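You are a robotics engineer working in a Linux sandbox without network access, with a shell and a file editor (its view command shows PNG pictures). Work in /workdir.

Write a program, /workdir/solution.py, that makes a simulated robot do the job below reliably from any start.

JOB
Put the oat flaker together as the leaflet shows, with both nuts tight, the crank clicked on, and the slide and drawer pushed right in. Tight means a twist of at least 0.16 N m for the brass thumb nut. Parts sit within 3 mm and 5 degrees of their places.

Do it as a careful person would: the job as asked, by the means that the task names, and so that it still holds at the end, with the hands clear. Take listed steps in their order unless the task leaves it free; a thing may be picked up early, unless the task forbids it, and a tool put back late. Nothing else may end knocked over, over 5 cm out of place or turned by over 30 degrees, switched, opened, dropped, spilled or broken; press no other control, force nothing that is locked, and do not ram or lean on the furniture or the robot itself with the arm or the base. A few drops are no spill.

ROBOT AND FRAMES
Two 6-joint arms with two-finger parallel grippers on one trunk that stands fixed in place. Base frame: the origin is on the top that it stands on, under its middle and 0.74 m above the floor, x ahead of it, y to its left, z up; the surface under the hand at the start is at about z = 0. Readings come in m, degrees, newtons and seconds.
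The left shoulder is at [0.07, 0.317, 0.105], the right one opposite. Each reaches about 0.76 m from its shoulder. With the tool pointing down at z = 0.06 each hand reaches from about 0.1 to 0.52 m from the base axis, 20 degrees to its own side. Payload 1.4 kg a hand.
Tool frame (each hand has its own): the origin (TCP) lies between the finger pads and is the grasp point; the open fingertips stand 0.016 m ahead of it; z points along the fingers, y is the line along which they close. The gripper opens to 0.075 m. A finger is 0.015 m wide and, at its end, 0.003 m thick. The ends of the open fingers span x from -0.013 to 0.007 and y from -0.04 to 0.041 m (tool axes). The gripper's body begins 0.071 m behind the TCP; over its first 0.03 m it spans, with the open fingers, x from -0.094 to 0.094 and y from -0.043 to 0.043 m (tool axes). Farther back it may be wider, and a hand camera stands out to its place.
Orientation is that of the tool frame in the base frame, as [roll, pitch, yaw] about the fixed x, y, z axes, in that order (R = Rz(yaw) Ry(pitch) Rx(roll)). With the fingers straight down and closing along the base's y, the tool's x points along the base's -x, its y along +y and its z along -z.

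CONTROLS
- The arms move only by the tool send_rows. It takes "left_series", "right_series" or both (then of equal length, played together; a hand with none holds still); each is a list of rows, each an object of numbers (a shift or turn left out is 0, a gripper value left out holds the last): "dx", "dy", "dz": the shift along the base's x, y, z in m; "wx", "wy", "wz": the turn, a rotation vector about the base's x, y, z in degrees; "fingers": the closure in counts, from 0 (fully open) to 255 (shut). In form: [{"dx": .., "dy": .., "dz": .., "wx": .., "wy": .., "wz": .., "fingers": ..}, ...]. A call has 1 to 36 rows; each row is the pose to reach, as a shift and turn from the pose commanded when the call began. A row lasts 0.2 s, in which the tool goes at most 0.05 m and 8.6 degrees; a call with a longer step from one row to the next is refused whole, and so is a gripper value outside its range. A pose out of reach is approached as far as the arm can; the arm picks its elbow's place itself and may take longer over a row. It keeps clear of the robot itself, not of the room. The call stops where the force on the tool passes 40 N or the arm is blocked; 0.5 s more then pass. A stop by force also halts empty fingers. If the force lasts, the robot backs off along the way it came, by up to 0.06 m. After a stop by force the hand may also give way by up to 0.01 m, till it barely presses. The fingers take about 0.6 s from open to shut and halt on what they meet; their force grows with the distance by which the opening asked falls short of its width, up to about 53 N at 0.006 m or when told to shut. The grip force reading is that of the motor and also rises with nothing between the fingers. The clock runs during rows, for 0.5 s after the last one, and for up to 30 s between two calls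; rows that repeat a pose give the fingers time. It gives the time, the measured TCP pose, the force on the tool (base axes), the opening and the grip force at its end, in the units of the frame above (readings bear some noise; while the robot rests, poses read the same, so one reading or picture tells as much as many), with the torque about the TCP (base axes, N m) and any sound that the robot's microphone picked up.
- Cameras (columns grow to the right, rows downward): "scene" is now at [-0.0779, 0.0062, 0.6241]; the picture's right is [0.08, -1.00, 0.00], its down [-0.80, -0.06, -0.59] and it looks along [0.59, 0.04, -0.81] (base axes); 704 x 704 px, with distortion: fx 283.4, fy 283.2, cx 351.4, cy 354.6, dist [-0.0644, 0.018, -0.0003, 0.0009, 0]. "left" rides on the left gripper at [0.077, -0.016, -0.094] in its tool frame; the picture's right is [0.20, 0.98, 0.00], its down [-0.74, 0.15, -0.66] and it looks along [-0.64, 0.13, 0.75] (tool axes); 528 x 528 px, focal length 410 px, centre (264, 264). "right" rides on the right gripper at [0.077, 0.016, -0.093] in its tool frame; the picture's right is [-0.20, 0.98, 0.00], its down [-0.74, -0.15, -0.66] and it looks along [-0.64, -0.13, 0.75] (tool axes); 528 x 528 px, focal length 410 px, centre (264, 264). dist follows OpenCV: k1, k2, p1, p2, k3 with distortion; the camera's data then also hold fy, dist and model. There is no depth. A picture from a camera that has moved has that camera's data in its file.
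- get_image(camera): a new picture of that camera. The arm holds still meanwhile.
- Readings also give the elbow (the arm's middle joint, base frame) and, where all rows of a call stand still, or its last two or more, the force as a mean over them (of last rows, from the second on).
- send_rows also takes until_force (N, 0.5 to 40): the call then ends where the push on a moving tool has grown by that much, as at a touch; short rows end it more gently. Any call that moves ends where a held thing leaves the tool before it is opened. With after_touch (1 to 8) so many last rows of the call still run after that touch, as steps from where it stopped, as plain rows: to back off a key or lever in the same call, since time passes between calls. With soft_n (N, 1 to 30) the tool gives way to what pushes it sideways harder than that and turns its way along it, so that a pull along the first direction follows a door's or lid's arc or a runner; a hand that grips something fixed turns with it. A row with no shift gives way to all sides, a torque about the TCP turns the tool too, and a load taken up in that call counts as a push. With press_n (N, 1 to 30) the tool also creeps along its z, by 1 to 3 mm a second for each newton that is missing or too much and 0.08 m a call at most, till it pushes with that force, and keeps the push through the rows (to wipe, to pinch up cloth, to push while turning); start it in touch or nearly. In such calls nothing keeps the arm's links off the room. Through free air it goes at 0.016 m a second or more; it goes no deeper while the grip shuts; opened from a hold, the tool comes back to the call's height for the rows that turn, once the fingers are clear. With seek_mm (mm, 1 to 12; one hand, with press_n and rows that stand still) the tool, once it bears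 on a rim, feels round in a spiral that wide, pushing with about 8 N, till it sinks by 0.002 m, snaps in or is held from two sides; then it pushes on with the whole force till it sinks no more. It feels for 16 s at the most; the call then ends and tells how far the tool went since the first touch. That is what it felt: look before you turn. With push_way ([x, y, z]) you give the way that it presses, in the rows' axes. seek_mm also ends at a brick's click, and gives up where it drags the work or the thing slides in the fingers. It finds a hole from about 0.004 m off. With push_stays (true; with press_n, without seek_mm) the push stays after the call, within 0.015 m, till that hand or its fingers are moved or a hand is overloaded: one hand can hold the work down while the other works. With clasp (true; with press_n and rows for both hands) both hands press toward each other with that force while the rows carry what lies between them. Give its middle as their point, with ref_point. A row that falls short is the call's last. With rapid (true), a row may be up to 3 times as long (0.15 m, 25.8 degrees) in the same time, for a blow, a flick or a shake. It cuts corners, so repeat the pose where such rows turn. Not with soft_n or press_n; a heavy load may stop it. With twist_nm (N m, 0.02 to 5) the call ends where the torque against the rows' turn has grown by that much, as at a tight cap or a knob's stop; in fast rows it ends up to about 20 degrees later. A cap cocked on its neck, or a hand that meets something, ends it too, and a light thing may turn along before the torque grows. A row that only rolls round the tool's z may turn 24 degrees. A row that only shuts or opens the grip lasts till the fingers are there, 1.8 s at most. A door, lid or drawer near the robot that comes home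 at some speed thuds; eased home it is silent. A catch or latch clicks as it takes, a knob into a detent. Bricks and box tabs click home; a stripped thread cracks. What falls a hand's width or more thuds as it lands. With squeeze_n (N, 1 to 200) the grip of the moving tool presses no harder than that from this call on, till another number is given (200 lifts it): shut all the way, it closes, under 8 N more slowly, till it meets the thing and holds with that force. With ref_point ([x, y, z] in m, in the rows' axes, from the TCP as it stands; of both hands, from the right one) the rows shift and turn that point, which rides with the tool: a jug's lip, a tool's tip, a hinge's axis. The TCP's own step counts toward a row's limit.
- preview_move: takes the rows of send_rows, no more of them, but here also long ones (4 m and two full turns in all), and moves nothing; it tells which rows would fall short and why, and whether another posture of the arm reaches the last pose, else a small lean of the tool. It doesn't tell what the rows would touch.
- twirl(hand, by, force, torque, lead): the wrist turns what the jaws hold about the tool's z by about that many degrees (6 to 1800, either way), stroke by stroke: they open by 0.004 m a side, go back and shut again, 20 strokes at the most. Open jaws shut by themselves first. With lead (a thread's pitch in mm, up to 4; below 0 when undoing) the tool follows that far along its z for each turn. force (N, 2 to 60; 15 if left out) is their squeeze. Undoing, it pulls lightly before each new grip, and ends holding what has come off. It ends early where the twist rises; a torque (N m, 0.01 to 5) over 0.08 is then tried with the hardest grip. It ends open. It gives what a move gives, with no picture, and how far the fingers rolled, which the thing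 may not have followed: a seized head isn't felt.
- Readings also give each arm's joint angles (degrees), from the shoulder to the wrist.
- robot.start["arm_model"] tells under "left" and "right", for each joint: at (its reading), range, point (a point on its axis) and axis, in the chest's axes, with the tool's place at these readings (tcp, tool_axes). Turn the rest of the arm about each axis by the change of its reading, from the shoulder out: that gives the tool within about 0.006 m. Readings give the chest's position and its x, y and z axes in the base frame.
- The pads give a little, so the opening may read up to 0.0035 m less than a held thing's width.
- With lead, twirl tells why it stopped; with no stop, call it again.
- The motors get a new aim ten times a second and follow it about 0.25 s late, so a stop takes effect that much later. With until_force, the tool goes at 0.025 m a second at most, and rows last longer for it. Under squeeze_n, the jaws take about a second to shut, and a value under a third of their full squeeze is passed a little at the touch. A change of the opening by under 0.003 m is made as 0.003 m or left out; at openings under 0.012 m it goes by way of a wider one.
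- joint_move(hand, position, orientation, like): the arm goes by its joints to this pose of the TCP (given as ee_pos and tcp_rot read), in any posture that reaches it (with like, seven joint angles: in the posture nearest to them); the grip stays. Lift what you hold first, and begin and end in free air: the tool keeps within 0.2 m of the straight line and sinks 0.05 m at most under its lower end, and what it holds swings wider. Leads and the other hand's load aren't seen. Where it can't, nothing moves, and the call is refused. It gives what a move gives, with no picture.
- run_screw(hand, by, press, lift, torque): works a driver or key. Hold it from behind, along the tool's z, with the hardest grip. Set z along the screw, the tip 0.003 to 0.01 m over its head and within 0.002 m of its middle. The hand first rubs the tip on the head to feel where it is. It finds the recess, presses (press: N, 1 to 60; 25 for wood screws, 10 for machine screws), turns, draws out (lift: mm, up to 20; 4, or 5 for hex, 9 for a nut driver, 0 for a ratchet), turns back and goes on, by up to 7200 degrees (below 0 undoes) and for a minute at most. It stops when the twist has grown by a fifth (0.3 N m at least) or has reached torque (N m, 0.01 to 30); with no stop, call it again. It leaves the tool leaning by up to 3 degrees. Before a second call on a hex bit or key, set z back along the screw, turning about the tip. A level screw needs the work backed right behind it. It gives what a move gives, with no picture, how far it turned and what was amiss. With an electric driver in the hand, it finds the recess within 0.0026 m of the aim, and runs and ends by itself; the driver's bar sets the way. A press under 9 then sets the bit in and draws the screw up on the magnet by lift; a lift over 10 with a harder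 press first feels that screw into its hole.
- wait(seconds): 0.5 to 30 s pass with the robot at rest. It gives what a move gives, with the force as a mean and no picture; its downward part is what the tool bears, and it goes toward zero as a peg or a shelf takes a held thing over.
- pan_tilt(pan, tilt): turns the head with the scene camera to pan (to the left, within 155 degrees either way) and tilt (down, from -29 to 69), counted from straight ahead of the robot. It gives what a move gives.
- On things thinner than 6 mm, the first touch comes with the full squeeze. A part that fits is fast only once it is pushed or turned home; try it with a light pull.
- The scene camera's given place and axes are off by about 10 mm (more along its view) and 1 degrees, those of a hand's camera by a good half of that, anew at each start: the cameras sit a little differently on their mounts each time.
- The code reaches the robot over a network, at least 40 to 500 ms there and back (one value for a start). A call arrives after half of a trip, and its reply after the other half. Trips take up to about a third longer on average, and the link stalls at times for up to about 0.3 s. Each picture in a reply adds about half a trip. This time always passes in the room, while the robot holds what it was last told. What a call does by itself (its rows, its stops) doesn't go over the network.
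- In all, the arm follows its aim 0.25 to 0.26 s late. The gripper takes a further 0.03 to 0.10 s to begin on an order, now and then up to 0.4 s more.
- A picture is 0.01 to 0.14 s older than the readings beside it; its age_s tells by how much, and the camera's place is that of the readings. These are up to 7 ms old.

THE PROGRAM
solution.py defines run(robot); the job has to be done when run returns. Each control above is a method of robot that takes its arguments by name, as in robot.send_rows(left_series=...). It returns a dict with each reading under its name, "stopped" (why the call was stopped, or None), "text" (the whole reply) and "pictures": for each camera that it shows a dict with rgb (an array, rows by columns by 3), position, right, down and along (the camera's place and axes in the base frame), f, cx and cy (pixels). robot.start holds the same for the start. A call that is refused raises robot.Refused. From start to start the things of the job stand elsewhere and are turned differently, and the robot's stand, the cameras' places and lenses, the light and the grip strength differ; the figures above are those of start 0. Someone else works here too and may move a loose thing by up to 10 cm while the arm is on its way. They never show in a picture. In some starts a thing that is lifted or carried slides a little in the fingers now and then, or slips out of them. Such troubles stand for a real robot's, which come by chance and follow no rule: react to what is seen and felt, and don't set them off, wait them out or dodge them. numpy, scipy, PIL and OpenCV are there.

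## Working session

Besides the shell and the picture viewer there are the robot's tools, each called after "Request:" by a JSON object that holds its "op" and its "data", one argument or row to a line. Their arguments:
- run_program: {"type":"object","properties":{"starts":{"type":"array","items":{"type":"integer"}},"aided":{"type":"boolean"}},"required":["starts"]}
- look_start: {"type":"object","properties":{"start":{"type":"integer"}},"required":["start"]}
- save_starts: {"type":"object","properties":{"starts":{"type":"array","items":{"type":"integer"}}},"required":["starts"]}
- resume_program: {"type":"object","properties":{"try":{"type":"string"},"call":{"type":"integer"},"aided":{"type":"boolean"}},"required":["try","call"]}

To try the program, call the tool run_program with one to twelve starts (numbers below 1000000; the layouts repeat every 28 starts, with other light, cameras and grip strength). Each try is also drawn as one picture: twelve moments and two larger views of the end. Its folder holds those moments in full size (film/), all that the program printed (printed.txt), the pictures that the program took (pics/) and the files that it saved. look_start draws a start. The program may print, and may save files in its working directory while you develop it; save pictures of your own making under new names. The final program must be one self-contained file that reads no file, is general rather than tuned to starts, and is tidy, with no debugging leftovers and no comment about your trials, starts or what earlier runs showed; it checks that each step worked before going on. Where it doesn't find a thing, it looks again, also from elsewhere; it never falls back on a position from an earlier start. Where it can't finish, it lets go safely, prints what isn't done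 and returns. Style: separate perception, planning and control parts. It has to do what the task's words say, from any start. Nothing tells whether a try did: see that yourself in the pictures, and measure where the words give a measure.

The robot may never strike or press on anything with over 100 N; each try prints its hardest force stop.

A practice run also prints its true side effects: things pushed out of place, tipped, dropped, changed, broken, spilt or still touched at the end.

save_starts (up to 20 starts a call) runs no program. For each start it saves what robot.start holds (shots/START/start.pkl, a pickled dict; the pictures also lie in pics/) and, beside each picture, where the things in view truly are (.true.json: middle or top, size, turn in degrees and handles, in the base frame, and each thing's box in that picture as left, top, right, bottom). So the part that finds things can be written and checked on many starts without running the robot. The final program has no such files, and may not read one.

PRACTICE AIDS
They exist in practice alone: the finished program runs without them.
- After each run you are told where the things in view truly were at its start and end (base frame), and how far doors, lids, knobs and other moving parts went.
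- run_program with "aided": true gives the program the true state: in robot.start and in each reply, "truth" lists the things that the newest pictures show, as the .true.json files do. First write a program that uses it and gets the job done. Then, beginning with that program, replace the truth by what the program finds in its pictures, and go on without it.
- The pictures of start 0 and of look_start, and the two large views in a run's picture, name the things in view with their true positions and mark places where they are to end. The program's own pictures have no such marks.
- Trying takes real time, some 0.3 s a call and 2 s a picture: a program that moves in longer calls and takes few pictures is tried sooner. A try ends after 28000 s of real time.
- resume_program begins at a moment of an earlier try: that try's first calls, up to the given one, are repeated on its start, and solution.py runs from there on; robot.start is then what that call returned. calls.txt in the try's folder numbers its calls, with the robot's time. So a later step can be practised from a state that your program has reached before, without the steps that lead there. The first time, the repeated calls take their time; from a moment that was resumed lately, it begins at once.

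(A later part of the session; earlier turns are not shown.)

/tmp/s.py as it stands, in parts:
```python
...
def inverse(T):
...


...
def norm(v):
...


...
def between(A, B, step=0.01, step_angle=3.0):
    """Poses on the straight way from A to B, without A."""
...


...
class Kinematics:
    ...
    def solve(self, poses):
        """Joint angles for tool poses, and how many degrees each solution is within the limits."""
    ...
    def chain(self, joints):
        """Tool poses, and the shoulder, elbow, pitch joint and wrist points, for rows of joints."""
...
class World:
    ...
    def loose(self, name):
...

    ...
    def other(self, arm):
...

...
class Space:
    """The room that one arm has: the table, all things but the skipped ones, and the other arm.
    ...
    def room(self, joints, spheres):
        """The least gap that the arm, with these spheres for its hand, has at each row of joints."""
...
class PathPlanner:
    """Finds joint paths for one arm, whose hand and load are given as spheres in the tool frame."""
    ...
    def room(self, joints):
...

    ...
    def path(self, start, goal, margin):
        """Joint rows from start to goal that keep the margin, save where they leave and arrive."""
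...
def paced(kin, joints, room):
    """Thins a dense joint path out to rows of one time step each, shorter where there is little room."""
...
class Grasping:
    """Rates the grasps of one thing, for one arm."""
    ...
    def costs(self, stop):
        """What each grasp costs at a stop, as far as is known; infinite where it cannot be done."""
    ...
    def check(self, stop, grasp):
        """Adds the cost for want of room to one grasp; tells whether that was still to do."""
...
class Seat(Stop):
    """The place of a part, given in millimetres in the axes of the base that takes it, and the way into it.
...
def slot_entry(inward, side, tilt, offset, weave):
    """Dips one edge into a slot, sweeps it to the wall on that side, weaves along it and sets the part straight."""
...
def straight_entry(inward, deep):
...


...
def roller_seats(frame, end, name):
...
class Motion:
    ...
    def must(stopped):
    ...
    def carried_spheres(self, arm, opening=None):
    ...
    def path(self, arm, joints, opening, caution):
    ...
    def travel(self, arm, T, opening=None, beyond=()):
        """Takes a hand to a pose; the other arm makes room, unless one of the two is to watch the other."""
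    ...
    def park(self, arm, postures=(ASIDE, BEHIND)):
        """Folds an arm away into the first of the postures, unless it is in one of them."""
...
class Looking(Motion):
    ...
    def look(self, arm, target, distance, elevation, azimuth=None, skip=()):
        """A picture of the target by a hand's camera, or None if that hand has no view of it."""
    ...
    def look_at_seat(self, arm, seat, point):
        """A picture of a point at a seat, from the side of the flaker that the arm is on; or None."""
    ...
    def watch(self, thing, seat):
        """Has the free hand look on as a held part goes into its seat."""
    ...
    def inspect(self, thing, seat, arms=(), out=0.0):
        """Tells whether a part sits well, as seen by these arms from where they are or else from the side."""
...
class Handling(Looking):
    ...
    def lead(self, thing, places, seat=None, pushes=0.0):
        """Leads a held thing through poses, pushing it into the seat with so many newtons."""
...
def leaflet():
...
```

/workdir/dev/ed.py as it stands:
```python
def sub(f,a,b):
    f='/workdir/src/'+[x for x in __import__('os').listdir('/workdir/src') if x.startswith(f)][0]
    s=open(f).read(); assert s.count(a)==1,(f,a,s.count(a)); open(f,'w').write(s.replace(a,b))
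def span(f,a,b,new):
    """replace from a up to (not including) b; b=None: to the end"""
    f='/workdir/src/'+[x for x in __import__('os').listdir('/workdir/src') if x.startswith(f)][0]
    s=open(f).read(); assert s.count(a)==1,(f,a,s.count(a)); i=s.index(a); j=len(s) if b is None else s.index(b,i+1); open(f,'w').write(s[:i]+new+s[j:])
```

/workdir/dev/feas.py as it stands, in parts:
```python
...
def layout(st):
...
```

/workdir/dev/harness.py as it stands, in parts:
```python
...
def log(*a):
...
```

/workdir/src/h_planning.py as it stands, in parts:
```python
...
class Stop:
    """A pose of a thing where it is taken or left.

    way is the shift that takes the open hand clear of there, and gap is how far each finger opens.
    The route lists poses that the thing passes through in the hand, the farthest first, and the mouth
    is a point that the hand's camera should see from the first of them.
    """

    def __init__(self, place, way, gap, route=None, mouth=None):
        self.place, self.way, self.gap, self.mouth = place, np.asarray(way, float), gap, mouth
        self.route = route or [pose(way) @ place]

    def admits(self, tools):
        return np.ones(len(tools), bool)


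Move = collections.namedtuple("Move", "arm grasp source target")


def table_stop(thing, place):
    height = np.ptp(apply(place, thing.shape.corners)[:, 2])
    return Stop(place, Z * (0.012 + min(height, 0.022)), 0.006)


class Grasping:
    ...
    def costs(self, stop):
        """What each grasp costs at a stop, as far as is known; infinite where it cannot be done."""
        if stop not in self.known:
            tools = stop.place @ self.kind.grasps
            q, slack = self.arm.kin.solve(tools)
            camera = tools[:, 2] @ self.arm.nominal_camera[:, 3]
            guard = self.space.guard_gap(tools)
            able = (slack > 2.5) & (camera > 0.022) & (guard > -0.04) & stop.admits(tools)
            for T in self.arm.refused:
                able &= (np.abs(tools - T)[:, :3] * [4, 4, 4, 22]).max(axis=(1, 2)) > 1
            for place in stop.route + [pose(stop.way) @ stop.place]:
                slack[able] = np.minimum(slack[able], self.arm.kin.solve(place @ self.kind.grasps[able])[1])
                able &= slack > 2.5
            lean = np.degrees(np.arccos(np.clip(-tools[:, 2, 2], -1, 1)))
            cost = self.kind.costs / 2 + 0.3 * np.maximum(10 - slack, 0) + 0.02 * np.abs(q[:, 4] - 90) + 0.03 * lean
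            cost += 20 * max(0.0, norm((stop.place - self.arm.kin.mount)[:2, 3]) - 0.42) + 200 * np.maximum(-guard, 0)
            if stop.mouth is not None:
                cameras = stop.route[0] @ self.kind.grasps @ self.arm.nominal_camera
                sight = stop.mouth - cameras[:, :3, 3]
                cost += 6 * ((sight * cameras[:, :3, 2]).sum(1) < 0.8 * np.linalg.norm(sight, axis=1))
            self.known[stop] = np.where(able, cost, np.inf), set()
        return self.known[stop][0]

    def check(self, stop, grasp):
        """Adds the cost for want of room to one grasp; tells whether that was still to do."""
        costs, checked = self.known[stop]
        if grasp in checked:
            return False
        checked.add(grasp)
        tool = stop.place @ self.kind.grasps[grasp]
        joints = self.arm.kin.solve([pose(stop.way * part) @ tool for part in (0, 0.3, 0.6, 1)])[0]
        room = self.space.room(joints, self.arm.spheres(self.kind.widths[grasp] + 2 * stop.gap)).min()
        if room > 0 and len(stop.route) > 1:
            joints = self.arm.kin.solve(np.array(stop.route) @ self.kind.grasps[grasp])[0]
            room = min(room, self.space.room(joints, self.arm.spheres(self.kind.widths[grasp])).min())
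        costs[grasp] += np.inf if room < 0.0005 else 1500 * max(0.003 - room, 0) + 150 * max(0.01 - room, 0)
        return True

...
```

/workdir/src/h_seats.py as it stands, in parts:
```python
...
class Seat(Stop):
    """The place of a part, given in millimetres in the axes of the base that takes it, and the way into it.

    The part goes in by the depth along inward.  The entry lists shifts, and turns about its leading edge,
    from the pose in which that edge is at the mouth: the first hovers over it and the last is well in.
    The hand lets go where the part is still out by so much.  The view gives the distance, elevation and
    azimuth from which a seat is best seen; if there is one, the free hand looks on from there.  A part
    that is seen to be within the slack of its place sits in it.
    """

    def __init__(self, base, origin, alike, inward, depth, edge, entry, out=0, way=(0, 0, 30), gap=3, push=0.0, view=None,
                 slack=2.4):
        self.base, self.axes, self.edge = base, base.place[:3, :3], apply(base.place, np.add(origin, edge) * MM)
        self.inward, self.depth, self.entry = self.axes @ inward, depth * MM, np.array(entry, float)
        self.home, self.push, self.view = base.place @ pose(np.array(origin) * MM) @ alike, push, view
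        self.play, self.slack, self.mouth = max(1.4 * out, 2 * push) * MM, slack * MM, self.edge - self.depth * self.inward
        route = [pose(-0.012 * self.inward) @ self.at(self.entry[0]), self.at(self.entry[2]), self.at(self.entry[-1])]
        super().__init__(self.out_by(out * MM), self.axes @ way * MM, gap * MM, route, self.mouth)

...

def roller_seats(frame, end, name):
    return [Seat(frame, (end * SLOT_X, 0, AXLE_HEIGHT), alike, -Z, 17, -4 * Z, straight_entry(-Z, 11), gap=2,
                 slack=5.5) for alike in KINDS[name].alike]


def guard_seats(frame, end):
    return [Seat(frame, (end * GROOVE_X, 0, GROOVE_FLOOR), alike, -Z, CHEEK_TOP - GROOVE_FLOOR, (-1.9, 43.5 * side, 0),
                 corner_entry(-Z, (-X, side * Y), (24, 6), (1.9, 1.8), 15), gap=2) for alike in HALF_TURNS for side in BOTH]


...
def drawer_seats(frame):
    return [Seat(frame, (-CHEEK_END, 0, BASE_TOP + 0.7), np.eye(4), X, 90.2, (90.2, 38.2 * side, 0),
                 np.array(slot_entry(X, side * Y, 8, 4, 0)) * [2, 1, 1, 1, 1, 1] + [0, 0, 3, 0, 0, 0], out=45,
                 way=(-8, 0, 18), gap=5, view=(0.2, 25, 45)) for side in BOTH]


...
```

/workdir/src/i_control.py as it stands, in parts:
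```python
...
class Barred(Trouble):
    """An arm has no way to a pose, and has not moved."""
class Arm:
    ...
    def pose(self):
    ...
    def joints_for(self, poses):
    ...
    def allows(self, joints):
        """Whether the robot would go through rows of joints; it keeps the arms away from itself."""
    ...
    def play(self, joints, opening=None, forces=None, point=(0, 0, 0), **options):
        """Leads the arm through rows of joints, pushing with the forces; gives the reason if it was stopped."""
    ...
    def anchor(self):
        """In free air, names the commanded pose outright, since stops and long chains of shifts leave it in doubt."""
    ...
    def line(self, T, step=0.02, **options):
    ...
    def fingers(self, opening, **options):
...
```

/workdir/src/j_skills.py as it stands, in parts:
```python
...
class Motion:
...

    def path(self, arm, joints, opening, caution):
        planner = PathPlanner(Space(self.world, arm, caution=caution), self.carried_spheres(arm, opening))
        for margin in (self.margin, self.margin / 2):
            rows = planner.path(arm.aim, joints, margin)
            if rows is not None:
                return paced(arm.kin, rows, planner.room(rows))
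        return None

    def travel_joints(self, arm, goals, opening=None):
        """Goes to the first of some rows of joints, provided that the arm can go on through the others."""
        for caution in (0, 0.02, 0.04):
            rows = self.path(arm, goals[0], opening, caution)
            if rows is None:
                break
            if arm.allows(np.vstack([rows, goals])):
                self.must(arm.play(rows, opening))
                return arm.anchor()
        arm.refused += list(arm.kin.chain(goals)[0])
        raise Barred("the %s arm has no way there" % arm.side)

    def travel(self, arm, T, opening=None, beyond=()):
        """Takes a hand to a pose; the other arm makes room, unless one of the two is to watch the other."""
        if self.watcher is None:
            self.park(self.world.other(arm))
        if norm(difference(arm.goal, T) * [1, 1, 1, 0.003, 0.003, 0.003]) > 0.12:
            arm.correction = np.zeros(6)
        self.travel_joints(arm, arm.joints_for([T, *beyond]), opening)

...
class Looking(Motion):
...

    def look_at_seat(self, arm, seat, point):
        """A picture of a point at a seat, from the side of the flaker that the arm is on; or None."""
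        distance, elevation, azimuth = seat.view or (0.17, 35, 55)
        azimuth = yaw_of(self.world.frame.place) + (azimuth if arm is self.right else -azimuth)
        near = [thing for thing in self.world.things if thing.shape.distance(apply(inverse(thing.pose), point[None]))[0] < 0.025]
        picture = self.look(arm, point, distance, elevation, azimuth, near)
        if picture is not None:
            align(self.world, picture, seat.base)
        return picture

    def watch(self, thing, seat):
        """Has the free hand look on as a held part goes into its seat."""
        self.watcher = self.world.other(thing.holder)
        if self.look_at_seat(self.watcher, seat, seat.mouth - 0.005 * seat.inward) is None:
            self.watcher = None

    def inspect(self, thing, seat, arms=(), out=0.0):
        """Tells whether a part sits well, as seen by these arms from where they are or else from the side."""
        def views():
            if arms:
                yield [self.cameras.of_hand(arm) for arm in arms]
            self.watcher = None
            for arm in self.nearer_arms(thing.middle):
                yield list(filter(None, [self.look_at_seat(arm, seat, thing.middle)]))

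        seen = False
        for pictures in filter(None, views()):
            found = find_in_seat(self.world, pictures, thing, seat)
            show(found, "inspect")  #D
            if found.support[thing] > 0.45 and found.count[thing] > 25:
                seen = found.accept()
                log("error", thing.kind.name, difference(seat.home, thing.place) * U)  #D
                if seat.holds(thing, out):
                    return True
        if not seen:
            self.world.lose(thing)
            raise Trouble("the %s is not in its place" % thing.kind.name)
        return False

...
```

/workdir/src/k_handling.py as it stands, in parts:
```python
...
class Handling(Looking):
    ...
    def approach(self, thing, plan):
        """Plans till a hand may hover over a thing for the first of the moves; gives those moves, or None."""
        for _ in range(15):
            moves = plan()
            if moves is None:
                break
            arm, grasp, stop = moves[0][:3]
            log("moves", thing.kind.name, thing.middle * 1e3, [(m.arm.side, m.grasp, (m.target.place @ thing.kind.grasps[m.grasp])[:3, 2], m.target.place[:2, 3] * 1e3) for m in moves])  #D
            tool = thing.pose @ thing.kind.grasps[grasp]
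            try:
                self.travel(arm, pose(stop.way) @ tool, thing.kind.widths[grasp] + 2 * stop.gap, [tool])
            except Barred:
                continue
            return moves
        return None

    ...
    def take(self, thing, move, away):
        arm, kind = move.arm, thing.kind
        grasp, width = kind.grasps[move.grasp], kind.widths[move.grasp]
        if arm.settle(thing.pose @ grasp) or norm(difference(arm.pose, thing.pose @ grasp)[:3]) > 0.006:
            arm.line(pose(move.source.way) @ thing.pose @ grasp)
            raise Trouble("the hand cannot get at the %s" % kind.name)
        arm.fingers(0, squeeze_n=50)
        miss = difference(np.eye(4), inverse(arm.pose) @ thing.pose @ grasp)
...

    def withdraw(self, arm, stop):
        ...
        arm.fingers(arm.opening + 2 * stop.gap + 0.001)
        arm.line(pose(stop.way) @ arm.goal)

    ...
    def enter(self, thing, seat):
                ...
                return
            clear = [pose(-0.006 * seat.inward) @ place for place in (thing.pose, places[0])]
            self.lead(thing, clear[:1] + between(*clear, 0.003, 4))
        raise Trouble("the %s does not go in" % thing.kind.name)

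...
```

View /workdir/view/a.png

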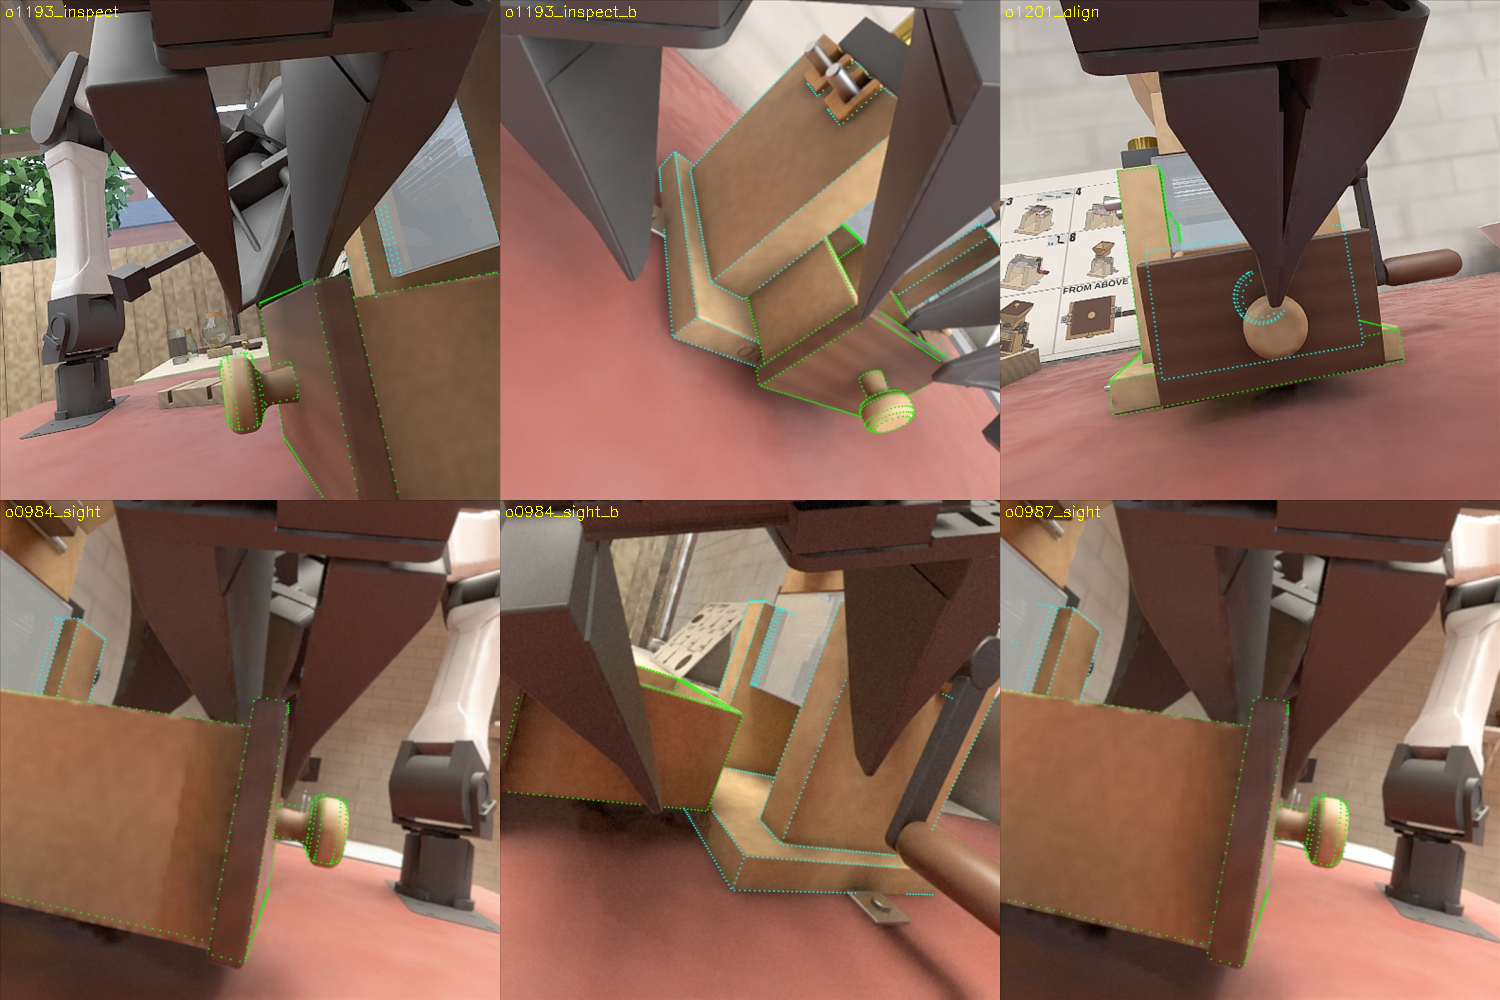

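```bash
cd /workdir; cat > /tmp/e.py <<'EOF'
exec(open('/workdir/dev/ed.py').read())
# way out per grasp
sub('h_planning','''    way is the shift that takes the open hand clear of there, and gap is how far each finger opens.''','''    way is the shift that takes the thing or the open hand clear of there, and gap is how far each finger opens.''')
sub('h_planning','''        return np.ones(len(tools), bool)

''','''        return np.ones(len(tools), bool)

    def backed_off(self, tools, part=1.0):
        """Tool poses moved along the way, save that an open hand goes backward instead of across its fingers."""
        across = (tools[..., :3, 1] @ self.way)[..., None]
        ways = self.way - across * tools[..., :3, 1] - np.abs(across) * tools[..., :3, 2]
        moved = np.array(tools)
        moved[..., :3, 3] += part * norm(self.way) * ways / np.linalg.norm(ways, axis=-1, keepdims=True)
        return moved

''')
sub('h_planning','''            for place in stop.route + [pose(stop.way) @ stop.place]:
                slack[able] = np.minimum(slack[able], self.arm.kin.solve(place @ self.kind.grasps[able])[1])
''','''            for poses in [place @ self.kind.grasps for place in stop.route] + [stop.backed_off(tools)]:
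                slack[able] = np.minimum(slack[able], self.arm.kin.solve(poses[able])[1])
''')
sub('h_planning','[pose(stop.way * part) @ tool for part in (0, 0.3, 0.6, 1)]','[stop.backed_off(tool, part) for part in (0, 0.3, 0.6, 1)]')
sub('k_','self.travel(arm, pose(stop.way) @ tool, thing','self.travel(arm, stop.backed_off(tool), thing')
sub('k_','arm.line(pose(move.source.way) @ thing.pose @ grasp)','arm.line(move.source.backed_off(thing.pose @ grasp))')
sub('k_','arm.line(pose(stop.way) @ arm.goal)','arm.line(stop.backed_off(arm.goal))')
# seats: standoff, roller entry
sub('h_seats','''                 slack=2.4):''','''                 slack=2.4, standoff=None):''')
sub('h_seats','''        route = [pose(-0.012 * self.inward) @ self.at(self.entry[0]), self.at(self.entry[2]), self.at(self.entry[-1])]
''','''        standoff = self.axes @ (-12 * inward if standoff is None else standoff) * MM
        route = [pose(standoff) @ self.at(self.entry[0]), self.at(self.entry[2]), self.at(self.entry[-1])]
''')
sub('h_seats','''    The hand lets go where''','''    The part comes to the first from the standoff.  The hand lets go where''')
span('h_seats','def roller_seats','def guard_seats','''def roller_seats(frame, end, name):
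    return [Seat(frame, (end * SLOT_X, 0, AXLE_HEIGHT), alike, -Z, CHEEK_TOP - AXLE_HEIGHT + 14, (0, 34, -15),
                 slot_entry(-Z, Y, 5, 2.5, 0) + straight_entry(-Z, 24)[-2:], gap=2, slack=5.5) for alike in KINDS[name].alike]


''')
sub('h_seats','way=(-8, 0, 18), gap=5, view=(0.2, 25, 45))','way=(0, 0, 26), gap=5, view=(0.2, 25, 45), standoff=(-4, 0, 12))')
sub('k_','''            clear = [pose(-0.006 * seat.inward) @ place for place in (thing.pose, places[0])]
            self.lead(thing, clear[:1] + between(*clear, 0.003, 4))
''','''            clear = pose(-0.006 * seat.inward) @ thing.pose
            self.lead(thing, [clear] + between(clear, seat.route[0], 0.004, 4))
''')
# fingers change only in free air
span('j_','    def path(self, arm','    def travel(self','''    def path(self, arm, joints, opening, caution):
        """Rows of joints that lead to the given ones, and the opening in each: it changes where there is room."""
        planner = PathPlanner(Space(self.world, arm, caution=caution), self.carried_spheres(arm, opening))
        for margin in (self.margin, self.margin / 2):
            rows = planner.path(arm.aim, joints, margin)
            if rows is not None:
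                rows = paced(arm.kin, rows, planner.room(rows))
                return rows, np.where(np.arange(len(rows)) < np.argmax(np.minimum(planner.room(rows), 0.01)), None, opening)
        return None, None

    def travel_joints(self, arm, goals, opening=None):
        """Goes to the first of some rows of joints, provided that the arm can go on through the others."""
        for caution in (0, 0.02, 0.04):
            rows, openings = self.path(arm, goals[0], opening, caution)
            if rows is None:
                log("no path", arm.side, caution)  #D
                break
            if arm.allows(np.vstack([rows, goals])):
                self.must(arm.play(rows, openings))
                return arm.anchor()
        arm.refused += list(arm.kin.chain(goals)[0])
        raise Barred("the %s arm has no way there" % arm.side)

''')
# watcher
sub('j_','def look_at_seat(self, arm, seat, point):','def look_at_seat(self, arm, seat, point, farther=1.0):')
sub('j_','picture = self.look(arm, point, distance, elevation, azimuth, near)','picture = self.look(arm, point, farther * distance, elevation, azimuth, near)')
span('j_','    def watch(','    def inspect(','''    def watch(self, thing, seat):
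        """Has the free hand look on as a held part goes into its seat, from where it is not in the way."""
        arm, self.watcher = thing.holder, self.world.other(thing.holder)
        tools = [place @ inverse(thing.grip) for place in (*map(seat.at, seat.entry), seat.place)]
        rows = arm.joints_for(tools + [seat.backed_off(tools[-1])])
        for farther in (1.0, 1.3, 1.6):
            if self.look_at_seat(self.watcher, seat, seat.mouth - 0.005 * seat.inward, farther) and arm.allows(rows):
                return
        self.watcher = None
        self.park(self.world.other(arm))

''')
EOF
python3 /tmp/e.py; cat dev/feas.py | head -50; grep -h -B3 'held thing left' runs/0[34]*/log.txt | grep -v preview | cut -c1-110 | head -40
```

```text
"""feas.py steps [starts]: plans every move offline from the true layout"""
import os; os.chdir('/tmp')
exec(open('/workdir/dev/harness.py').read())
class R: pass
flat=lambda x,y,a: shift(x,y)@turn(Z,a)
FR=pickle.load(open('/workdir/dev/frames.pkl','rb'))
def layout(st):
    f=f'/workdir/dev/cache/lay{st}.pkl'; rb=R(); rb.start=pickle.load(open(f'/workdir/shots/{st}/start.pkl','rb')); s=Handling(rb); w=s.world
    if not os.path.exists(f):
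        Stocktaking(w,s.cameras._with_hands(Picture(rb.start['pictures']['scene']))).find_all(); L=[(t.kind.name,t.place) for t in w.things if t.kind.name in ('leaflet','bowl')]
        seen=[]
        for j in glob.glob(f'/workdir/shots/{st}/pics/*.true.json'):
            seen+=[t for t in json.load(open(j))['things'] if t['name'] in NAMES and not any(t['centre']==u['centre'] for u in seen)]
        for t in seen:
            k=KINDS[NAMES[t['name']]]; yaw=t['yaw']+90 if 'roller' not in k.name and k.name!='crank' else wrap(t['yaw'],180) if 'roller' in k.name else wrap(t['yaw'],90)
            T=k.at(np.array(t['centre']),yaw,k.lying[0]); T[2,3]+=t['centre'][2]-apply(T,k.shape.middle)[2]; L.append((k.name,T))
            for stand,mem in STANDS.items():
                if k.name==mem[0][0] and stand not in dict(L):
                    o=[u for u in seen if NAMES[u['name']]==mem[1][0] and u is not t]
                    if o: L.append((stand,flat(*(np.add(t['centre'],o[0]['centre'])/2)[:2],yaw)))
        os.makedirs('/workdir/dev/cache',exist_ok=True); pickle.dump(L,open(f,'wb')); return layout(st)
    for n,T in pickle.load(open(f,'rb')):
        if n not in ('bowl','leaflet'): w.add(n,T)
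    w.add('bowl',shift(.67,-.54)); w.add('leaflet',shift(.565,.3))
    w.frame=w.add('frame',flat(*FR[st][:2,3],yaw_of(FR[st]))); w.things.append(obstacle(shift(.74),(40,100),(-900,900),(0,900)))
    for a,sg in zip(s.arms,BOTH): a.read_pose=a.nominal.tool_pose(np.array(ASIDE)*[sg,1,1,1,1,1]); a.aim=a.joints
    return s
if __name__=='__main__':
  sel=sys.argv[1].split(','); V=len(sys.argv)>2
  for st in map(int,sys.argv[2].split(',')) if V else range(28):
    s=layout(st); w=s.world; out=[]; t0=time.time()
    for step in leaflet():
        name,seats=step.name,step.seats(w)
        th=min(w.loose(name),key=lambda t:norm(t.middle-w.frame.middle)) if w.loose(name) else None
        if sel==['all'] or name.split()[-1] in sel:
            ms=plan_moves(w,th,seats) if th else None
            out.append(name[:2]+':'+('?' if th is None else 'XX' if ms is None else ''.join(m.arm.side[0] for m in ms)))
            if V and ms: print('  ',name,[(m.arm.side,m.grasp,((m.source.place@th.kind.grasps[m.grasp])[:3,2]).round(1).tolist(),((m.target.place@th.kind.grasps[m.grasp])[:3,2]).round(1).tolist()) for m in ms])
        th=th or w.add(name,seats[0].home); th.place,th.fitted=seats[0].home,True
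    print(st,'y%+.2f'%w.frame.place[1,3],' '.join(out),'%.0fs'%(time.time()-t0),flush=True)
[46 94s r96 c13]   fit before grasp bush 0.71/333 x [[-0.0, 0.0, 0.6, -0.1, -0.5, 0.0], [1.2, -0.3, -0.0, 0.0,
[48 98s r100 c13] closed 30.599999999999998 30.8 [ 0.33  0.42  0.36 -0.26  0.15  0.21] [-0.9 -1.6  2.3]
[50 99s r103 c13]   fit sight bush 0.70/233 x [[0.0, -0.0, -0.0, -0.0, -0.0, 0.0], [-2.0, 0.6, 0.4, -0.1, 2.9,
[51 100s r105 c13]   call send_rows {} stopped: stopped in row 4 (left hand): the held thing left the tool; th
[51 100s r105 c13] TROUBLE back left bush an arm was stopped: stopped in row 4 (left hand): the held thing lef
--
[653 1410s r1364 c74] sunk 1.5 short -1.3 [1.34 0.28 0.15 0.25 0.34 0.01] [-3.8  1.3 -0.5]
[658 1413s r1371 c75]   fit inspect drawer 0.67/380 frame 0.59/433 x [[-0.3, 0.1, -0.8, 0.1, 0.2, 0.1], [0.6, 
[658 1413s r1371 c75] error drawer [-44.47   0.81   0.38  -0.49   0.06  -0.15]
[660 1424s r1378 c76]   call send_rows {} stopped: stopped in row 8 (right hand): the held thing left the tool
--
[46 104s r92 c15]   fit before grasp bush 0.77/329 x [[0.0, -0.0, -0.8, -0.4, 0.4, -0.0], [-0.0, 1.0, 0.0, 0.0
[48 108s r95 c15] closed 30.599999999999998 30.8 [-1.25 -0.73 -1.18  0.06  0.13  0.12] [ 4.1 -0.4  0.6]
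[50 109s r97 c15]   fit sight bush 0.71/233 x [[0.0, 0.0, -0.0, 0.0, 0.0, -0.0], [0.1, 0.1, -0.4, -0.0, 0.0, 0
[51 112s r99 c15]   call send_rows {} stopped: stopped in row 4 (left hand): the held thing left the tool; the
[51 112s r99 c15] TROUBLE back left bush an arm was stopped: stopped in row 4 (left hand): the held thing left
--
<run_path>.Trouble: an arm was stopped: stopped in row 4 (right hand): the arm was blocked; the commanded pose

[551 1126s r1041 c6]   call send_rows {} stopped: stopped in row 10 (right hand): the arm was blocked; the com
[552 1128s r1044 c6]   call send_rows {} stopped: stopped in row 6 (right hand): the held thing left the tool;
--
[1188 1848s r1925 c158] sunk 1.5 short -1.8 [ 1.99  0.86  1.27  0.66 -0.06  0.24] [-2.   0.3 -1. ]
[1193 1851s r1931 c160]   fit inspect drawer 0.66/402 frame 0.71/412 x [[-0.8, 0.5, 0.2, 0.2, 0.4, 0.1], [0.8,
[1193 1851s r1931 c160] error drawer [-42.29   0.69   0.84   0.43  -0.19   0.52]
[1197 1862s r1939 c161]   call send_rows {} stopped: stopped in row 8 (right hand): the held thing left the to
--
[224 351s r335 c40]   fit before grasp bush 0.82/163 x [[0.1, 0.3, 7.0, -0.1, 0.2, 0.0], [-0.2, -0.4, -0.0, 0.
[226 355s r337 c40] closed 21.0 19.0 [-2.94 -0.54  4.84  0.33 -0.8  -0.11] [1.6 0.  3. ]
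[228 356s r339 c40]   fit sight bush 0.74/133 x [[0.0, -0.0, 0.0, -0.0, -0.0, -0.0], [-0.1, -0.6, -1.5, 0.6, 0
[230 359s r343 c41]   call send_rows {} stopped: stopped in row 6 (right hand): the held thing left the tool; 
[230 359s r343 c41]   ODD send_rows {'heard': 'thud'}
[230 359s r343 c41] TROUBLE front right bush an arm was stopped: stopped in row 6 (right hand): the held thing
--
[72 107s r107 c18]   fit before grasp bush 0.80/272 x [[-0.0, -0.0, 0.7, -0.0, -0.2, 0.0], [0.7, 0.2, -0.0, 0.
[74 110s r109 c18] closed 30.4 30.8 [-0.69  0.22  1.08 -0.26 -0.21 -0.06] [ 1.  -0.4  3.4]
[76 111s r112 c19]   fit sight bush 0.73/224 x [[-0.0, -0.0, -0.0, -0.0, -0.0, -0.0], [0.7, -0.0, -0.7, -0.0, 
[78 113s r115 c19]   call send_rows {} stopped: stopped in row 9 (left hand): the held thing left the tool; th
[78 113s r115 c19] TROUBLE back left bush an arm was stopped: stopped in row 9 (left hand): the held thing lef
--
```

```bash
cd /workdir; grep -l 'held thing left' runs/*/log.txt | while read f; do echo -n "$(echo $f | cut -d/ -f2): "; grep 'TROUBLE.*held thing left' $f | sed -E 's/ r[0-9]+ c[0-9]+\]/]/; s/ an arm was.*//' | tr '\n' ' '; echo; done; ls runs | sed 's/.*start//' | sort -nu | tr '\n' ' '; ls runs/047_start41 | grep -v -E '^(o|ck)[0-9]'; timeout 560 python3 dev/feas.py roller,drawer,crank,lid | cut -c1-60 | paste - - 
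```

```text
015_start0: 
018_start0: [63 136s] TROUBLE the left arm was stopped: stopped in row 5 (left hand): the held thing left the tool; the commanded pose is now the measured one [165 301s] TROUBLE the left arm was stopped: stopped in row 1 (left hand): the held thing left the tool; the commanded pose is now the measured one 
037_start3: [51 100s] TROUBLE back left bush 
037_start7: 
040_start33: [51 112s] TROUBLE back left bush 
043_start36: 
047_start41: 
047_start43: [230 359s] TROUBLE front right bush 
047_start46: [78 113s] TROUBLE back left bush 
0 1 2 3 4 7 9 12 13 16 17 20 21 24 25 28 29 33 34 36 38 39 40 41 42 43 44 45 46 47 66 calls.txt
film
film.png
log.txt
pics
printed.txt
solution.py
0 y+0.04 sh:l lo:l cr:? dr:XX li:r 3s	1 y+0.07 sh:l lo:l cr:rr dr:XX li:r 4s
2 y-0.04 sh:l lo:l cr:? dr:XX li:r 3s	3 y+0.00 sh:l lo:l cr:? dr:XX li:r 2s
4 y+0.11 sh:l lo:l cr:? dr:rl li:r 3s	5 y-0.00 sh:l lo:l cr:? dr:XX li:r 3s
6 y+0.01 sh:l lo:l cr:rr dr:XX li:r 4s	7 y-0.10 sh:l lo:l cr:? dr:r li:r 1s
8 y-0.00 sh:l lo:l cr:rr dr:XX li:r 4s	9 y+0.09 sh:l lo:l cr:rr dr:rl li:r 3s
10 y-0.00 sh:l lo:l cr:rr dr:XX li:r 4s	11 y-0.09 sh:l lo:l cr:? dr:r li:r 1s
12 y-0.10 sh:l lo:l cr:rr dr:r li:r 2s	13 y-0.11 sh:l lo:l cr:? dr:r li:r 1s
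14 y+0.01 sh:l lo:l cr:? dr:XX li:r 3s	15 y-0.00 sh:l lo:l cr:rr dr:XX li:r 4s
16 y+0.01 sh:l lo:l cr:rr dr:XX li:r 3s	17 y+0.01 sh:l lo:l cr:? dr:XX li:r 3s
18 y-0.10 sh:l lo:l cr:? dr:rr li:r 2s	19 y+0.00 sh:l lo:l cr:rr dr:XX li:r 4s
20 y-0.06 sh:l lo:l cr:? dr:XX li:r 3s	21 y-0.00 sh:l lo:l cr:rr dr:XX li:r 3s
22 y+0.00 sh:l lo:l cr:rr dr:XX li:r 3s	23 y+0.05 sh:l lo:l cr:rr dr:XX li:r 3s
24 y+0.11 sh:l lo:l cr:rr dr:rl li:r 3s	25 y+0.05 sh:l lo:l cr:rr dr:XX li:r 3s
26 y+0.01 sh:l lo:l cr:? dr:XX li:r 3s	27 y-0.09 sh:l lo:l cr:? dr:r li:r 1s
```

```bash
cd /workdir; cat > /tmp/t.py <<'EOF'
exec(open('/workdir/dev/feas.py').read().split("if __name__")[0])
for st in (0,3,10,23):
    s=layout(st); w=s.world
    for step in leaflet()[:-2]:
        seats=step.seats(w); th=min(w.loose(step.name),key=lambda t:norm(t.middle-w.frame.middle)) if w.loose(step.name) else w.add(step.name,seats[0].home)
        th.place,th.fitted=seats[0].home,True
    th=w.loose('drawer')[0]; frame=w.frame
    for way,so in (((-8,0,18),None),((0,0,26),None),((0,0,18),None),((0,0,22),(0,0,10)),((-8,0,18),(-4,0,12)),((-8,0,18),(0,0,10))):
        seats=[Seat(frame, (-CHEEK_END, 0, BASE_TOP + 0.7), np.eye(4), X, 90.2, (90.2, 38.2 * side, 0),
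                 np.array(slot_entry(X, side * Y, 8, 4, 0)) * [2, 1, 1, 1, 1, 1] + [0, 0, 3, 0, 0, 0], out=45,
                 way=way, gap=5, standoff=so) for side in BOTH]
        out=[]
        for arm in w.arms:
            g=Grasping(w,arm,th)
            for seat in seats:
                c=g.costs(seat); n0=np.isfinite(c).sum()
                for k in np.flatnonzero(np.isfinite(c)): g.check(seat,k)
                out.append((int(n0),[(int(k),round(c[k])) for k in np.argsort(c)[:4] if np.isfinite(c[k])]))
        print(st,way,so,out)
EOF
python3 /tmp/t.py
```

```text
0 (-8, 0, 18) None [(57, []), (57, []), (50, []), (49, [])]
0 (0, 0, 26) None [(55, []), (55, []), (48, []), (47, [])]
0 (0, 0, 18) None [(57, [(60, 13), (61, 15)]), (57, [(60, 7), (61, 9)]), (49, [(94, 8), (95, 8)]), (48, [(94, 14), (95, 14)])]
0 (0, 0, 22) (0, 0, 10) [(56, []), (56, []), (49, []), (48, [])]
0 (-8, 0, 18) (-4, 0, 12) [(57, []), (57, []), (50, []), (49, [])]
0 (-8, 0, 18) (0, 0, 10) [(57, []), (57, []), (50, []), (49, [])]
3 (-8, 0, 18) None [(54, []), (54, []), (53, []), (53, [])]
3 (0, 0, 26) None [(52, []), (52, []), (52, []), (52, [])]
3 (0, 0, 18) None [(54, [(60, 14), (61, 14)]), (54, [(60, 8), (61, 8)]), (53, [(94, 7), (95, 9)]), (53, [(94, 13), (95, 15)])]
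3 (0, 0, 22) (0, 0, 10) [(52, []), (52, []), (52, []), (52, [])]
3 (-8, 0, 18) (-4, 0, 12) [(54, []), (54, []), (53, []), (53, [])]
3 (-8, 0, 18) (0, 0, 10) [(54, []), (54, []), (53, []), (53, [])]
10 (-8, 0, 18) None [(52, []), (52, []), (53, []), (53, [])]
10 (0, 0, 26) None [(51, []), (51, []), (52, []), (52, [])]
10 (0, 0, 18) None [(52, [(60, 13), (61, 14)]), (52, [(60, 7), (61, 8)]), (53, [(94, 7), (95, 9)]), (53, [(94, 13), (95, 15)])]
10 (0, 0, 22) (0, 0, 10) [(52, []), (52, []), (52, []), (52, [])]
10 (-8, 0, 18) (-4, 0, 12) [(52, []), (52, []), (53, []), (53, [])]
10 (-8, 0, 18) (0, 0, 10) [(52, []), (52, []), (53, []), (53, [])]
23 (-8, 0, 18) None [(61, []), (61, []), (51, []), (50, [])]
23 (0, 0, 26) None [(58, []), (58, []), (49, []), (48, [])]
23 (0, 0, 18) None [(60, [(60, 13), (61, 15)]), (60, [(60, 7), (61, 9)]), (51, [(94, 7), (95, 8)]), (50, [(94, 13), (95, 14)])]
23 (0, 0, 22) (0, 0, 10) [(59, []), (59, []), (50, []), (49, [])]
23 (-8, 0, 18) (-4, 0, 12) [(61, []), (61, []), (51, []), (50, [])]
23 (-8, 0, 18) (0, 0, 10) [(61, []), (61, []), (51, []), (50, [])]
```

```bash
cd /workdir; sed -i 's/for st in (0,3,10,23)/for st in (0,3,23)/; s/for way,so in .*/for way,so,OUT in (((0,0,18),(0,0,10),45),((0,0,18),(0,0,10),50),((0,0,18),(-4,0,12),50),((0,0,24),(-4,0,12),50),((0,0,24),(-4,0,12),54)):/; s/out=45/out=OUT/; s/print(st,way,so,out)/print(st,way,so,OUT,out)/' /tmp/t.py; python3 /tmp/t.py | cut -c1-230
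```

```text
0 (0, 0, 18) (0, 0, 10) 45 [(57, [(60, 13), (61, 15)]), (57, [(60, 7), (61, 9)]), (49, [(94, 8), (95, 8)]), (48, [(94, 14), (95, 14)])]
0 (0, 0, 18) (0, 0, 10) 50 [(57, [(80, 5), (82, 5), (61, 11), (60, 13)]), (57, [(80, 5), (61, 5), (82, 5), (60, 7)]), (50, [(95, 5), (94, 7)]), (49, [(95, 11), (94, 13)])]
0 (0, 0, 18) (-4, 0, 12) 50 [(57, [(80, 5), (82, 5), (61, 11), (60, 13)]), (57, [(80, 5), (61, 5), (82, 5), (60, 7)]), (50, [(95, 5), (94, 7)]), (49, [(95, 11), (94, 13)])]
0 (0, 0, 24) (-4, 0, 12) 50 [(56, [(80, 5), (82, 6), (60, 14), (61, 14)]), (56, [(80, 5), (82, 6), (60, 8), (61, 8)]), (49, [(94, 8), (95, 8)]), (48, [(94, 14), (95, 14)])]
0 (0, 0, 24) (-4, 0, 12) 54 [(57, [(80, 3), (82, 4), (60, 10), (61, 13)]), (57, [(80, 3), (82, 4), (60, 4), (61, 7)]), (49, [(94, 4), (95, 6)]), (48, [(94, 10), (95, 12)])]
3 (0, 0, 18) (0, 0, 10) 45 [(54, [(60, 14), (61, 14)]), (54, [(60, 8), (61, 8)]), (53, [(94, 7), (95, 9)]), (53, [(94, 13), (95, 15)])]
3 (0, 0, 18) (0, 0, 10) 50 [(55, [(80, 6), (61, 11), (60, 13)]), (56, [(61, 5), (80, 6), (60, 7)]), (54, [(95, 5), (73, 6), (94, 7)]), (54, [(73, 6), (95, 11), (94, 13)])]
3 (0, 0, 18) (-4, 0, 12) 50 [(55, [(80, 6), (61, 11), (60, 13)]), (56, [(61, 5), (80, 6), (60, 7)]), (54, [(95, 5), (73, 6), (94, 7)]), (54, [(73, 6), (95, 11), (94, 13)])]
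3 (0, 0, 24) (-4, 0, 12) 50 [(53, [(60, 14), (61, 14)]), (54, [(60, 8), (61, 8)]), (52, [(94, 8), (95, 8)]), (52, [(94, 14), (95, 14)])]
3 (0, 0, 24) (-4, 0, 12) 54 [(53, [(60, 10), (61, 12)]), (54, [(60, 4), (61, 6)]), (52, [(94, 4), (95, 6)]), (52, [(94, 10), (95, 12)])]
23 (0, 0, 18) (0, 0, 10) 45 [(60, [(60, 13), (61, 15)]), (60, [(60, 7), (61, 9)]), (51, [(94, 7), (95, 8)]), (50, [(94, 13), (95, 14)])]
23 (0, 0, 18) (0, 0, 10) 50 [(60, [(80, 4), (82, 5), (61, 11), (60, 13)]), (60, [(80, 4), (82, 5), (61, 5), (60, 7)]), (53, [(95, 5), (94, 7)]), (50, [(95, 11), (94, 13)])]
23 (0, 0, 18) (-4, 0, 12) 50 [(60, [(80, 4), (82, 5), (61, 11), (60, 13)]), (60, [(80, 4), (82, 5), (61, 5), (60, 7)]), (53, [(95, 5), (94, 7)]), (50, [(95, 11), (94, 13)])]
23 (0, 0, 24) (-4, 0, 12) 50 [(59, [(80, 5), (82, 5), (60, 14), (61, 14)]), (59, [(80, 5), (82, 5), (60, 8), (61, 8)]), (52, [(94, 8), (95, 8)]), (50, [(94, 14), (95, 14)])]
23 (0, 0, 24) (-4, 0, 12) 54 [(59, [(80, 2), (82, 4), (60, 10), (61, 13)]), (59, [(80, 2), (82, 4), (60, 4), (61, 7)]), (53, [(94, 4), (95, 6)]), (50, [(94, 10), (95, 12)])]
```

```bash
cd /workdir; cat > /tmp/e.py <<'EOF'
exec(open('/workdir/dev/ed.py').read())
sub('h_seats','out=45,','out=48,')
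sub('h_seats','way=(0, 0, 26)','way=(0, 0, 18)')
EOF
python3 /tmp/e.py; timeout 560 python3 dev/feas.py all | sed -E 's/ (bu|sh|lo|gu|cl|nu|cr|ho|sl|dr|li):/ /g' | cut -c1-90; cat src/g_perception.py | sed -n 150,301p
```

```text
0 y+0.04 ll l l l l l l l l l l r ? l rl rr r 5s
1 y+0.07 l l ll r l l l l l ? l l rr r rl rr r 6s
2 y-0.04 l lr l l l l r r l l l r ? rl r rl r 5s
3 y+0.00 l r l l l l l l l l l r ? r rl r r 3s
4 y+0.11 ll l l l l l l l l l l l ? rr rl r r 4s
5 y-0.00 l r l l l l l l l l l r ? rl r rr r 4s
6 y+0.01 l r l l l l l l l ? l r rr r rl rr r 5s
7 y-0.10 r rr r r l l l l r lr r r ? r r r r 4s
8 y-0.00 ll r l l l l l l l ? r r rr r r r r 4s
9 y+0.09 rl l ll ? l l l l l l l l rr ll rl rl r 6s
10 y-0.00 XX r l l l l l l l ? l r rr r r rr r 6s
11 y-0.09 rr r l lr l l l l l lr r r ? r rr r r 5s
12 y-0.10 r r r r l l l l l lr r ? rr r rr r r 4s
13 y-0.11 rr r l lr l l r l l lr r r ? r rr r r 5s
14 y+0.01 l r l l l l l l l l l r ? r r rr r 4s
15 y-0.00 rl lr r ? l l l l l ? l r rr r r rr r 6s
16 y+0.01 ll lr r l l l l l l ? l r rr r r rr r 6s
17 y+0.01 l lr l l l l l l l l l r ? rl r r r 4s
18 y-0.10 lr lr l lr l l r r l l r r ? r rr r r 5s
19 y+0.00 l r l ? l l l l l l l r rr r rl r r 4s
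20 y-0.06 r r ll r l l l l l l r r ? r r r r 4s
21 y-0.00 rl r l ? l l l l l l l r rr r r rr r 5s
22 y+0.00 l r l l l l l l l ? l r rr r rl rr r 5s
23 y+0.05 l l ? ? l l l l ? ? l r rr r r r r 4s
24 y+0.11 ll l l ll l l l l l ? l l rr ll rl l r 6s
25 y+0.05 ll r l ? l l l l l l l r rr rl r rr r 6s
26 y+0.01 l rr l l l l l l l l l r ? r r rr r 5s
27 y-0.09 r lr l lr l l l l l lr r r ? r rr r r 5s
    droop = np.r_[0, 0, 0, 100 * np.cross(middle, -thing.holder.pose[2, :3])]
    steps = np.random.default_rng(0).normal(0, spreads, (250, 6))
    guesses = [inverse(camera) @ displaced(np.eye(4), step) @ thing.grip for step in steps]
    slid = [camera @ T @ inverse(thing.grip) for _, T in slide_search(picture, thing.shape, guesses, 14, 6, keep=3)]
    return [droop * part for part in (0.5, 1, 1.5) if norm(droop) > 2] + [difference(np.eye(4), T) for T in slid]


def find_in_hand(world, pictures, thing, anchors=()):
    """Fits a held thing, which stays as it was grasped unless the pictures clearly show otherwise."""
    thing.grip = thing.grasped
    spreads = IN_HAND + 40 * abs(apply(thing.grip, thing.shape.middle)[1]) * np.r_[0, 0, 0, 1, 0, 1]
    unmoved = Adjustment(world, pictures, {thing: AS_GRASPED}, anchors)
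    fits = [Adjustment(world, pictures, {thing: spreads}, anchors, (24, 12, 8, 6, 4, 3, 2, 2))]
    if max(unmoved.support[thing], fits[0].support[thing]) < 0.6:
        fits += [Adjustment(world, pictures, {thing: spreads}, anchors, (12, 8, 6, 4, 3, 2, 2), step)
                 for step in slips(pictures[0], thing, spreads)]
    moved = max(fits, key=lambda fit: fit.merit(thing))
    if moved.merit(thing) < unmoved.merit(thing) + 0.1 * unmoved.count[thing]:
        return unmoved.accept()
    thing.grasped = moved.grips[thing]
    return moved.accept()


def find_in_seat(world, pictures, thing, seat):
    """The best fit of a part that was let go somewhere on the way into its seat."""
    believed, trials = thing.place, []
    for thing.place in seat.guesses(believed):
        trials.append(Adjustment(world, pictures, {thing: ANYHOW / 4}, [seat.base], (10, 6, 4, 3, 2, 2)))
        if trials[-1].support[thing] > 0.72:
            break
    thing.place = believed
    return max(trials, key=lambda trial: trial.merit(thing))


def slot_darkness(world, picture, hopper, end):
    """How much darker than the wall above and below it is where the slot would be at one end; None if hidden."""
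    points = np.array([((HOPPER_FRONT + 0.1) * end, y, np.mean(MOUTH) + dz) for dz in np.arange(-9, 10) for y in range(-20, 21, 4)]) * MM
    T = inverse(picture.pose) @ hopper.pose
    seen = apply(T, points)
    pixels = picture.project(seen)
    shown = picture.inside(pixels) & (-end * T[:3, 0] @ unit(seen[0]) > 0.3)
    for shape, place, grow in picture.blockers + hiding_shapes(world, picture, hopper) + [(hopper.shape, T, 0.0)]:
        shown &= ~shape.hides(inverse(place)[:3, 3], apply(inverse(place), seen), grow)
    columns = shown.reshape(19, -1).all(0)
    if columns.sum() < 4:
        return None
    profile = np.median(picture.sample(pixels).mean(2).reshape(19, -1)[:, columns], axis=1)
    return 1 - profile[6:13].min() / min(profile[:3].mean(), profile[-3:].mean())


def find_anyhow(picture, shape, T, spreads, window, count=60):
    """The best fit of a shape that is about at T in the camera's frame: its support and its pose."""
    random = np.random.default_rng(0)
    guesses = [nudged(T, random.normal(0, spreads) * (k > 0), shape.middle) for k in range(count)]
    best = (0.0, T)
    for _, guess in slide_search(picture, shape, guesses, window, 6, keep=4):
        fit = Fit(lambda x: [(picture, shape, nudged(guess, x, shape.middle), ())], spreads, reaches=(8, 6, 4, 3, 2, 2))
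        best = max(best, (fit.supports[0], fit.items[0][2]), key=lambda pair: pair[0])
        if best[0] > 0.7:
            break
    return best


def camera_on_hand(arm, picture):
    """Where the camera sits on the hand, found from the outline of the fingers; and how well that fits."""
    picture.blockers = []
    outline, T = outline_shape(arm.opening / MM), inverse(arm.nominal_camera)
    spreads = np.array([0.004, 0.004, 0.008, 0.5, 0.5, 0.5])
    guesses = [pose(step) @ T for step in np.random.default_rng(0).normal(0, 1.3 * spreads[:3], (300, 3))]
    fits = [Fit(lambda x: [(picture, outline, displaced(np.eye(4), x) @ T, ())], spreads,
                np.r_[(guess @ inverse(T))[:3, 3], 0, 0, 0], (12, 8, 5, 3, 2))
            for _, guess in slide_search(picture, outline, guesses, 8, 6)]
    best = max(fits, key=lambda fit: fit.supports[0])
    return best.supports[0], inverse(best.items[0][2])


class Calibration:
    """Finds the frame's place and the errors of both arms from sightings of the frame."""

    NOISE = np.array([0.0005] * 3 + [0.12] * 3)
    FRAME_SPREADS = np.array([0.03, 0.03, 3.0])

    def __init__(self, world):
        self.world, self.first_guess = world, world.frame.place
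        self.sightings = {arm: [] for arm in world.arms}
        self.x = np.zeros(3 + 2 * len(Kinematics.ERROR_SPREADS))

    def add(self, arm, frame_in_camera):
        self.sightings[arm].append((arm.joints, inverse(arm.camera @ frame_in_camera)))
        self.x = least_squares(self._misfit, self.x, loss="soft_l1", f_scale=2.0, max_nfev=8).x
        self.world.frame.place, models = self._models(self.x)
        for each, model in zip(self.world.arms, models):
            each.kin = model

    def _models(self, x):
        dx, dy, yaw = x[:3] * self.FRAME_SPREADS
        errors = Kinematics.USUAL_ERRORS + x[3:].reshape(2, -1) * Kinematics.ERROR_SPREADS
        return (shift(dx, dy) @ self.first_guess @ turn(Z, yaw),
                [Kinematics(arm.nominal.description, e) for arm, e in zip(self.world.arms, errors)])

    def _misfit(self, x):
        frame, models = self._models(x)
        rows = [x]
        for arm, model in zip(self.world.arms, models):
            if self.sightings[arm]:
                joints, tools = map(np.array, zip(*self.sightings[arm]))
                expected, seen = model.chain(joints)[0], frame @ tools
                turned = Rotation.from_matrix(seen[:, :3, :3] @ expected[:, :3, :3].transpose(0, 2, 1))
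                miss = np.c_[seen[:, :3, 3] - expected[:, :3, 3], turned.as_rotvec(degrees=True)]
                rows.append((miss / self.NOISE).ravel())
        return np.concatenate(rows)


class Cameras:
    """Takes the pictures, and tells each one where it was taken from and which hands are in the way."""

    def __init__(self, robot, world):
        self.robot, self.world = robot, world
        self.head_error = np.eye(4)

    def of_head(self, pan=0):
        self.robot.pan_tilt(pan=pan, tilt=54)
        picture = Picture(self.robot.get_image(camera="scene")["pictures"]["scene"])
        picture.pose = picture.pose @ self.head_error
        return self._with_hands(picture)

    def align_head(self, picture):
        """Learns from the frame how the head's camera sits, and puts right what was placed by its picture."""
        frame, spreads = self.world.frame, np.array([0.002, 0.002, 0.004, 0.25, 0.25, 0.25])
        believed = inverse(picture.pose) @ frame.place
        support, seen = find_anyhow(picture, FRAME, believed, 2 * spreads, 25, 10)
        if support < 0.5:
            return
        fit = Fit(lambda x: [(picture, FRAME, displaced(np.eye(4), x) @ believed, ())], spreads,
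                  difference(np.eye(4), seen @ inverse(believed)))
        self.head_error = inverse(displaced(np.eye(4), fit.x))
        back, picture.pose = inverse(picture.pose), picture.pose @ self.head_error
        for thing in self.world.things:
            if thing.kind.name in KINDS and thing is not frame:
                spot = picture.on_table(picture.project(apply(back, thing.middle)), thing.middle[2])
                thing.place = spun(thing, yaw_of(picture.pose @ back), spot - thing.middle)

    def of_hand(self, arm):
        picture = Picture(self.robot.get_image(camera=arm.side)["pictures"][arm.side])
        arm.read_pose = picture.pose @ inverse(arm.nominal_camera)
        picture.arm, picture.pose = arm, arm.pose @ arm.camera
        return self._with_hands(picture)

    def _with_hands(self, picture):
        picture.blockers = [(hand_shape(int(round(arm.opening / MM))), inverse(picture.pose) @ arm.pose,
                             0.001 if arm is picture.arm else 0.002) for arm in self.world.arms]
        return picture
```

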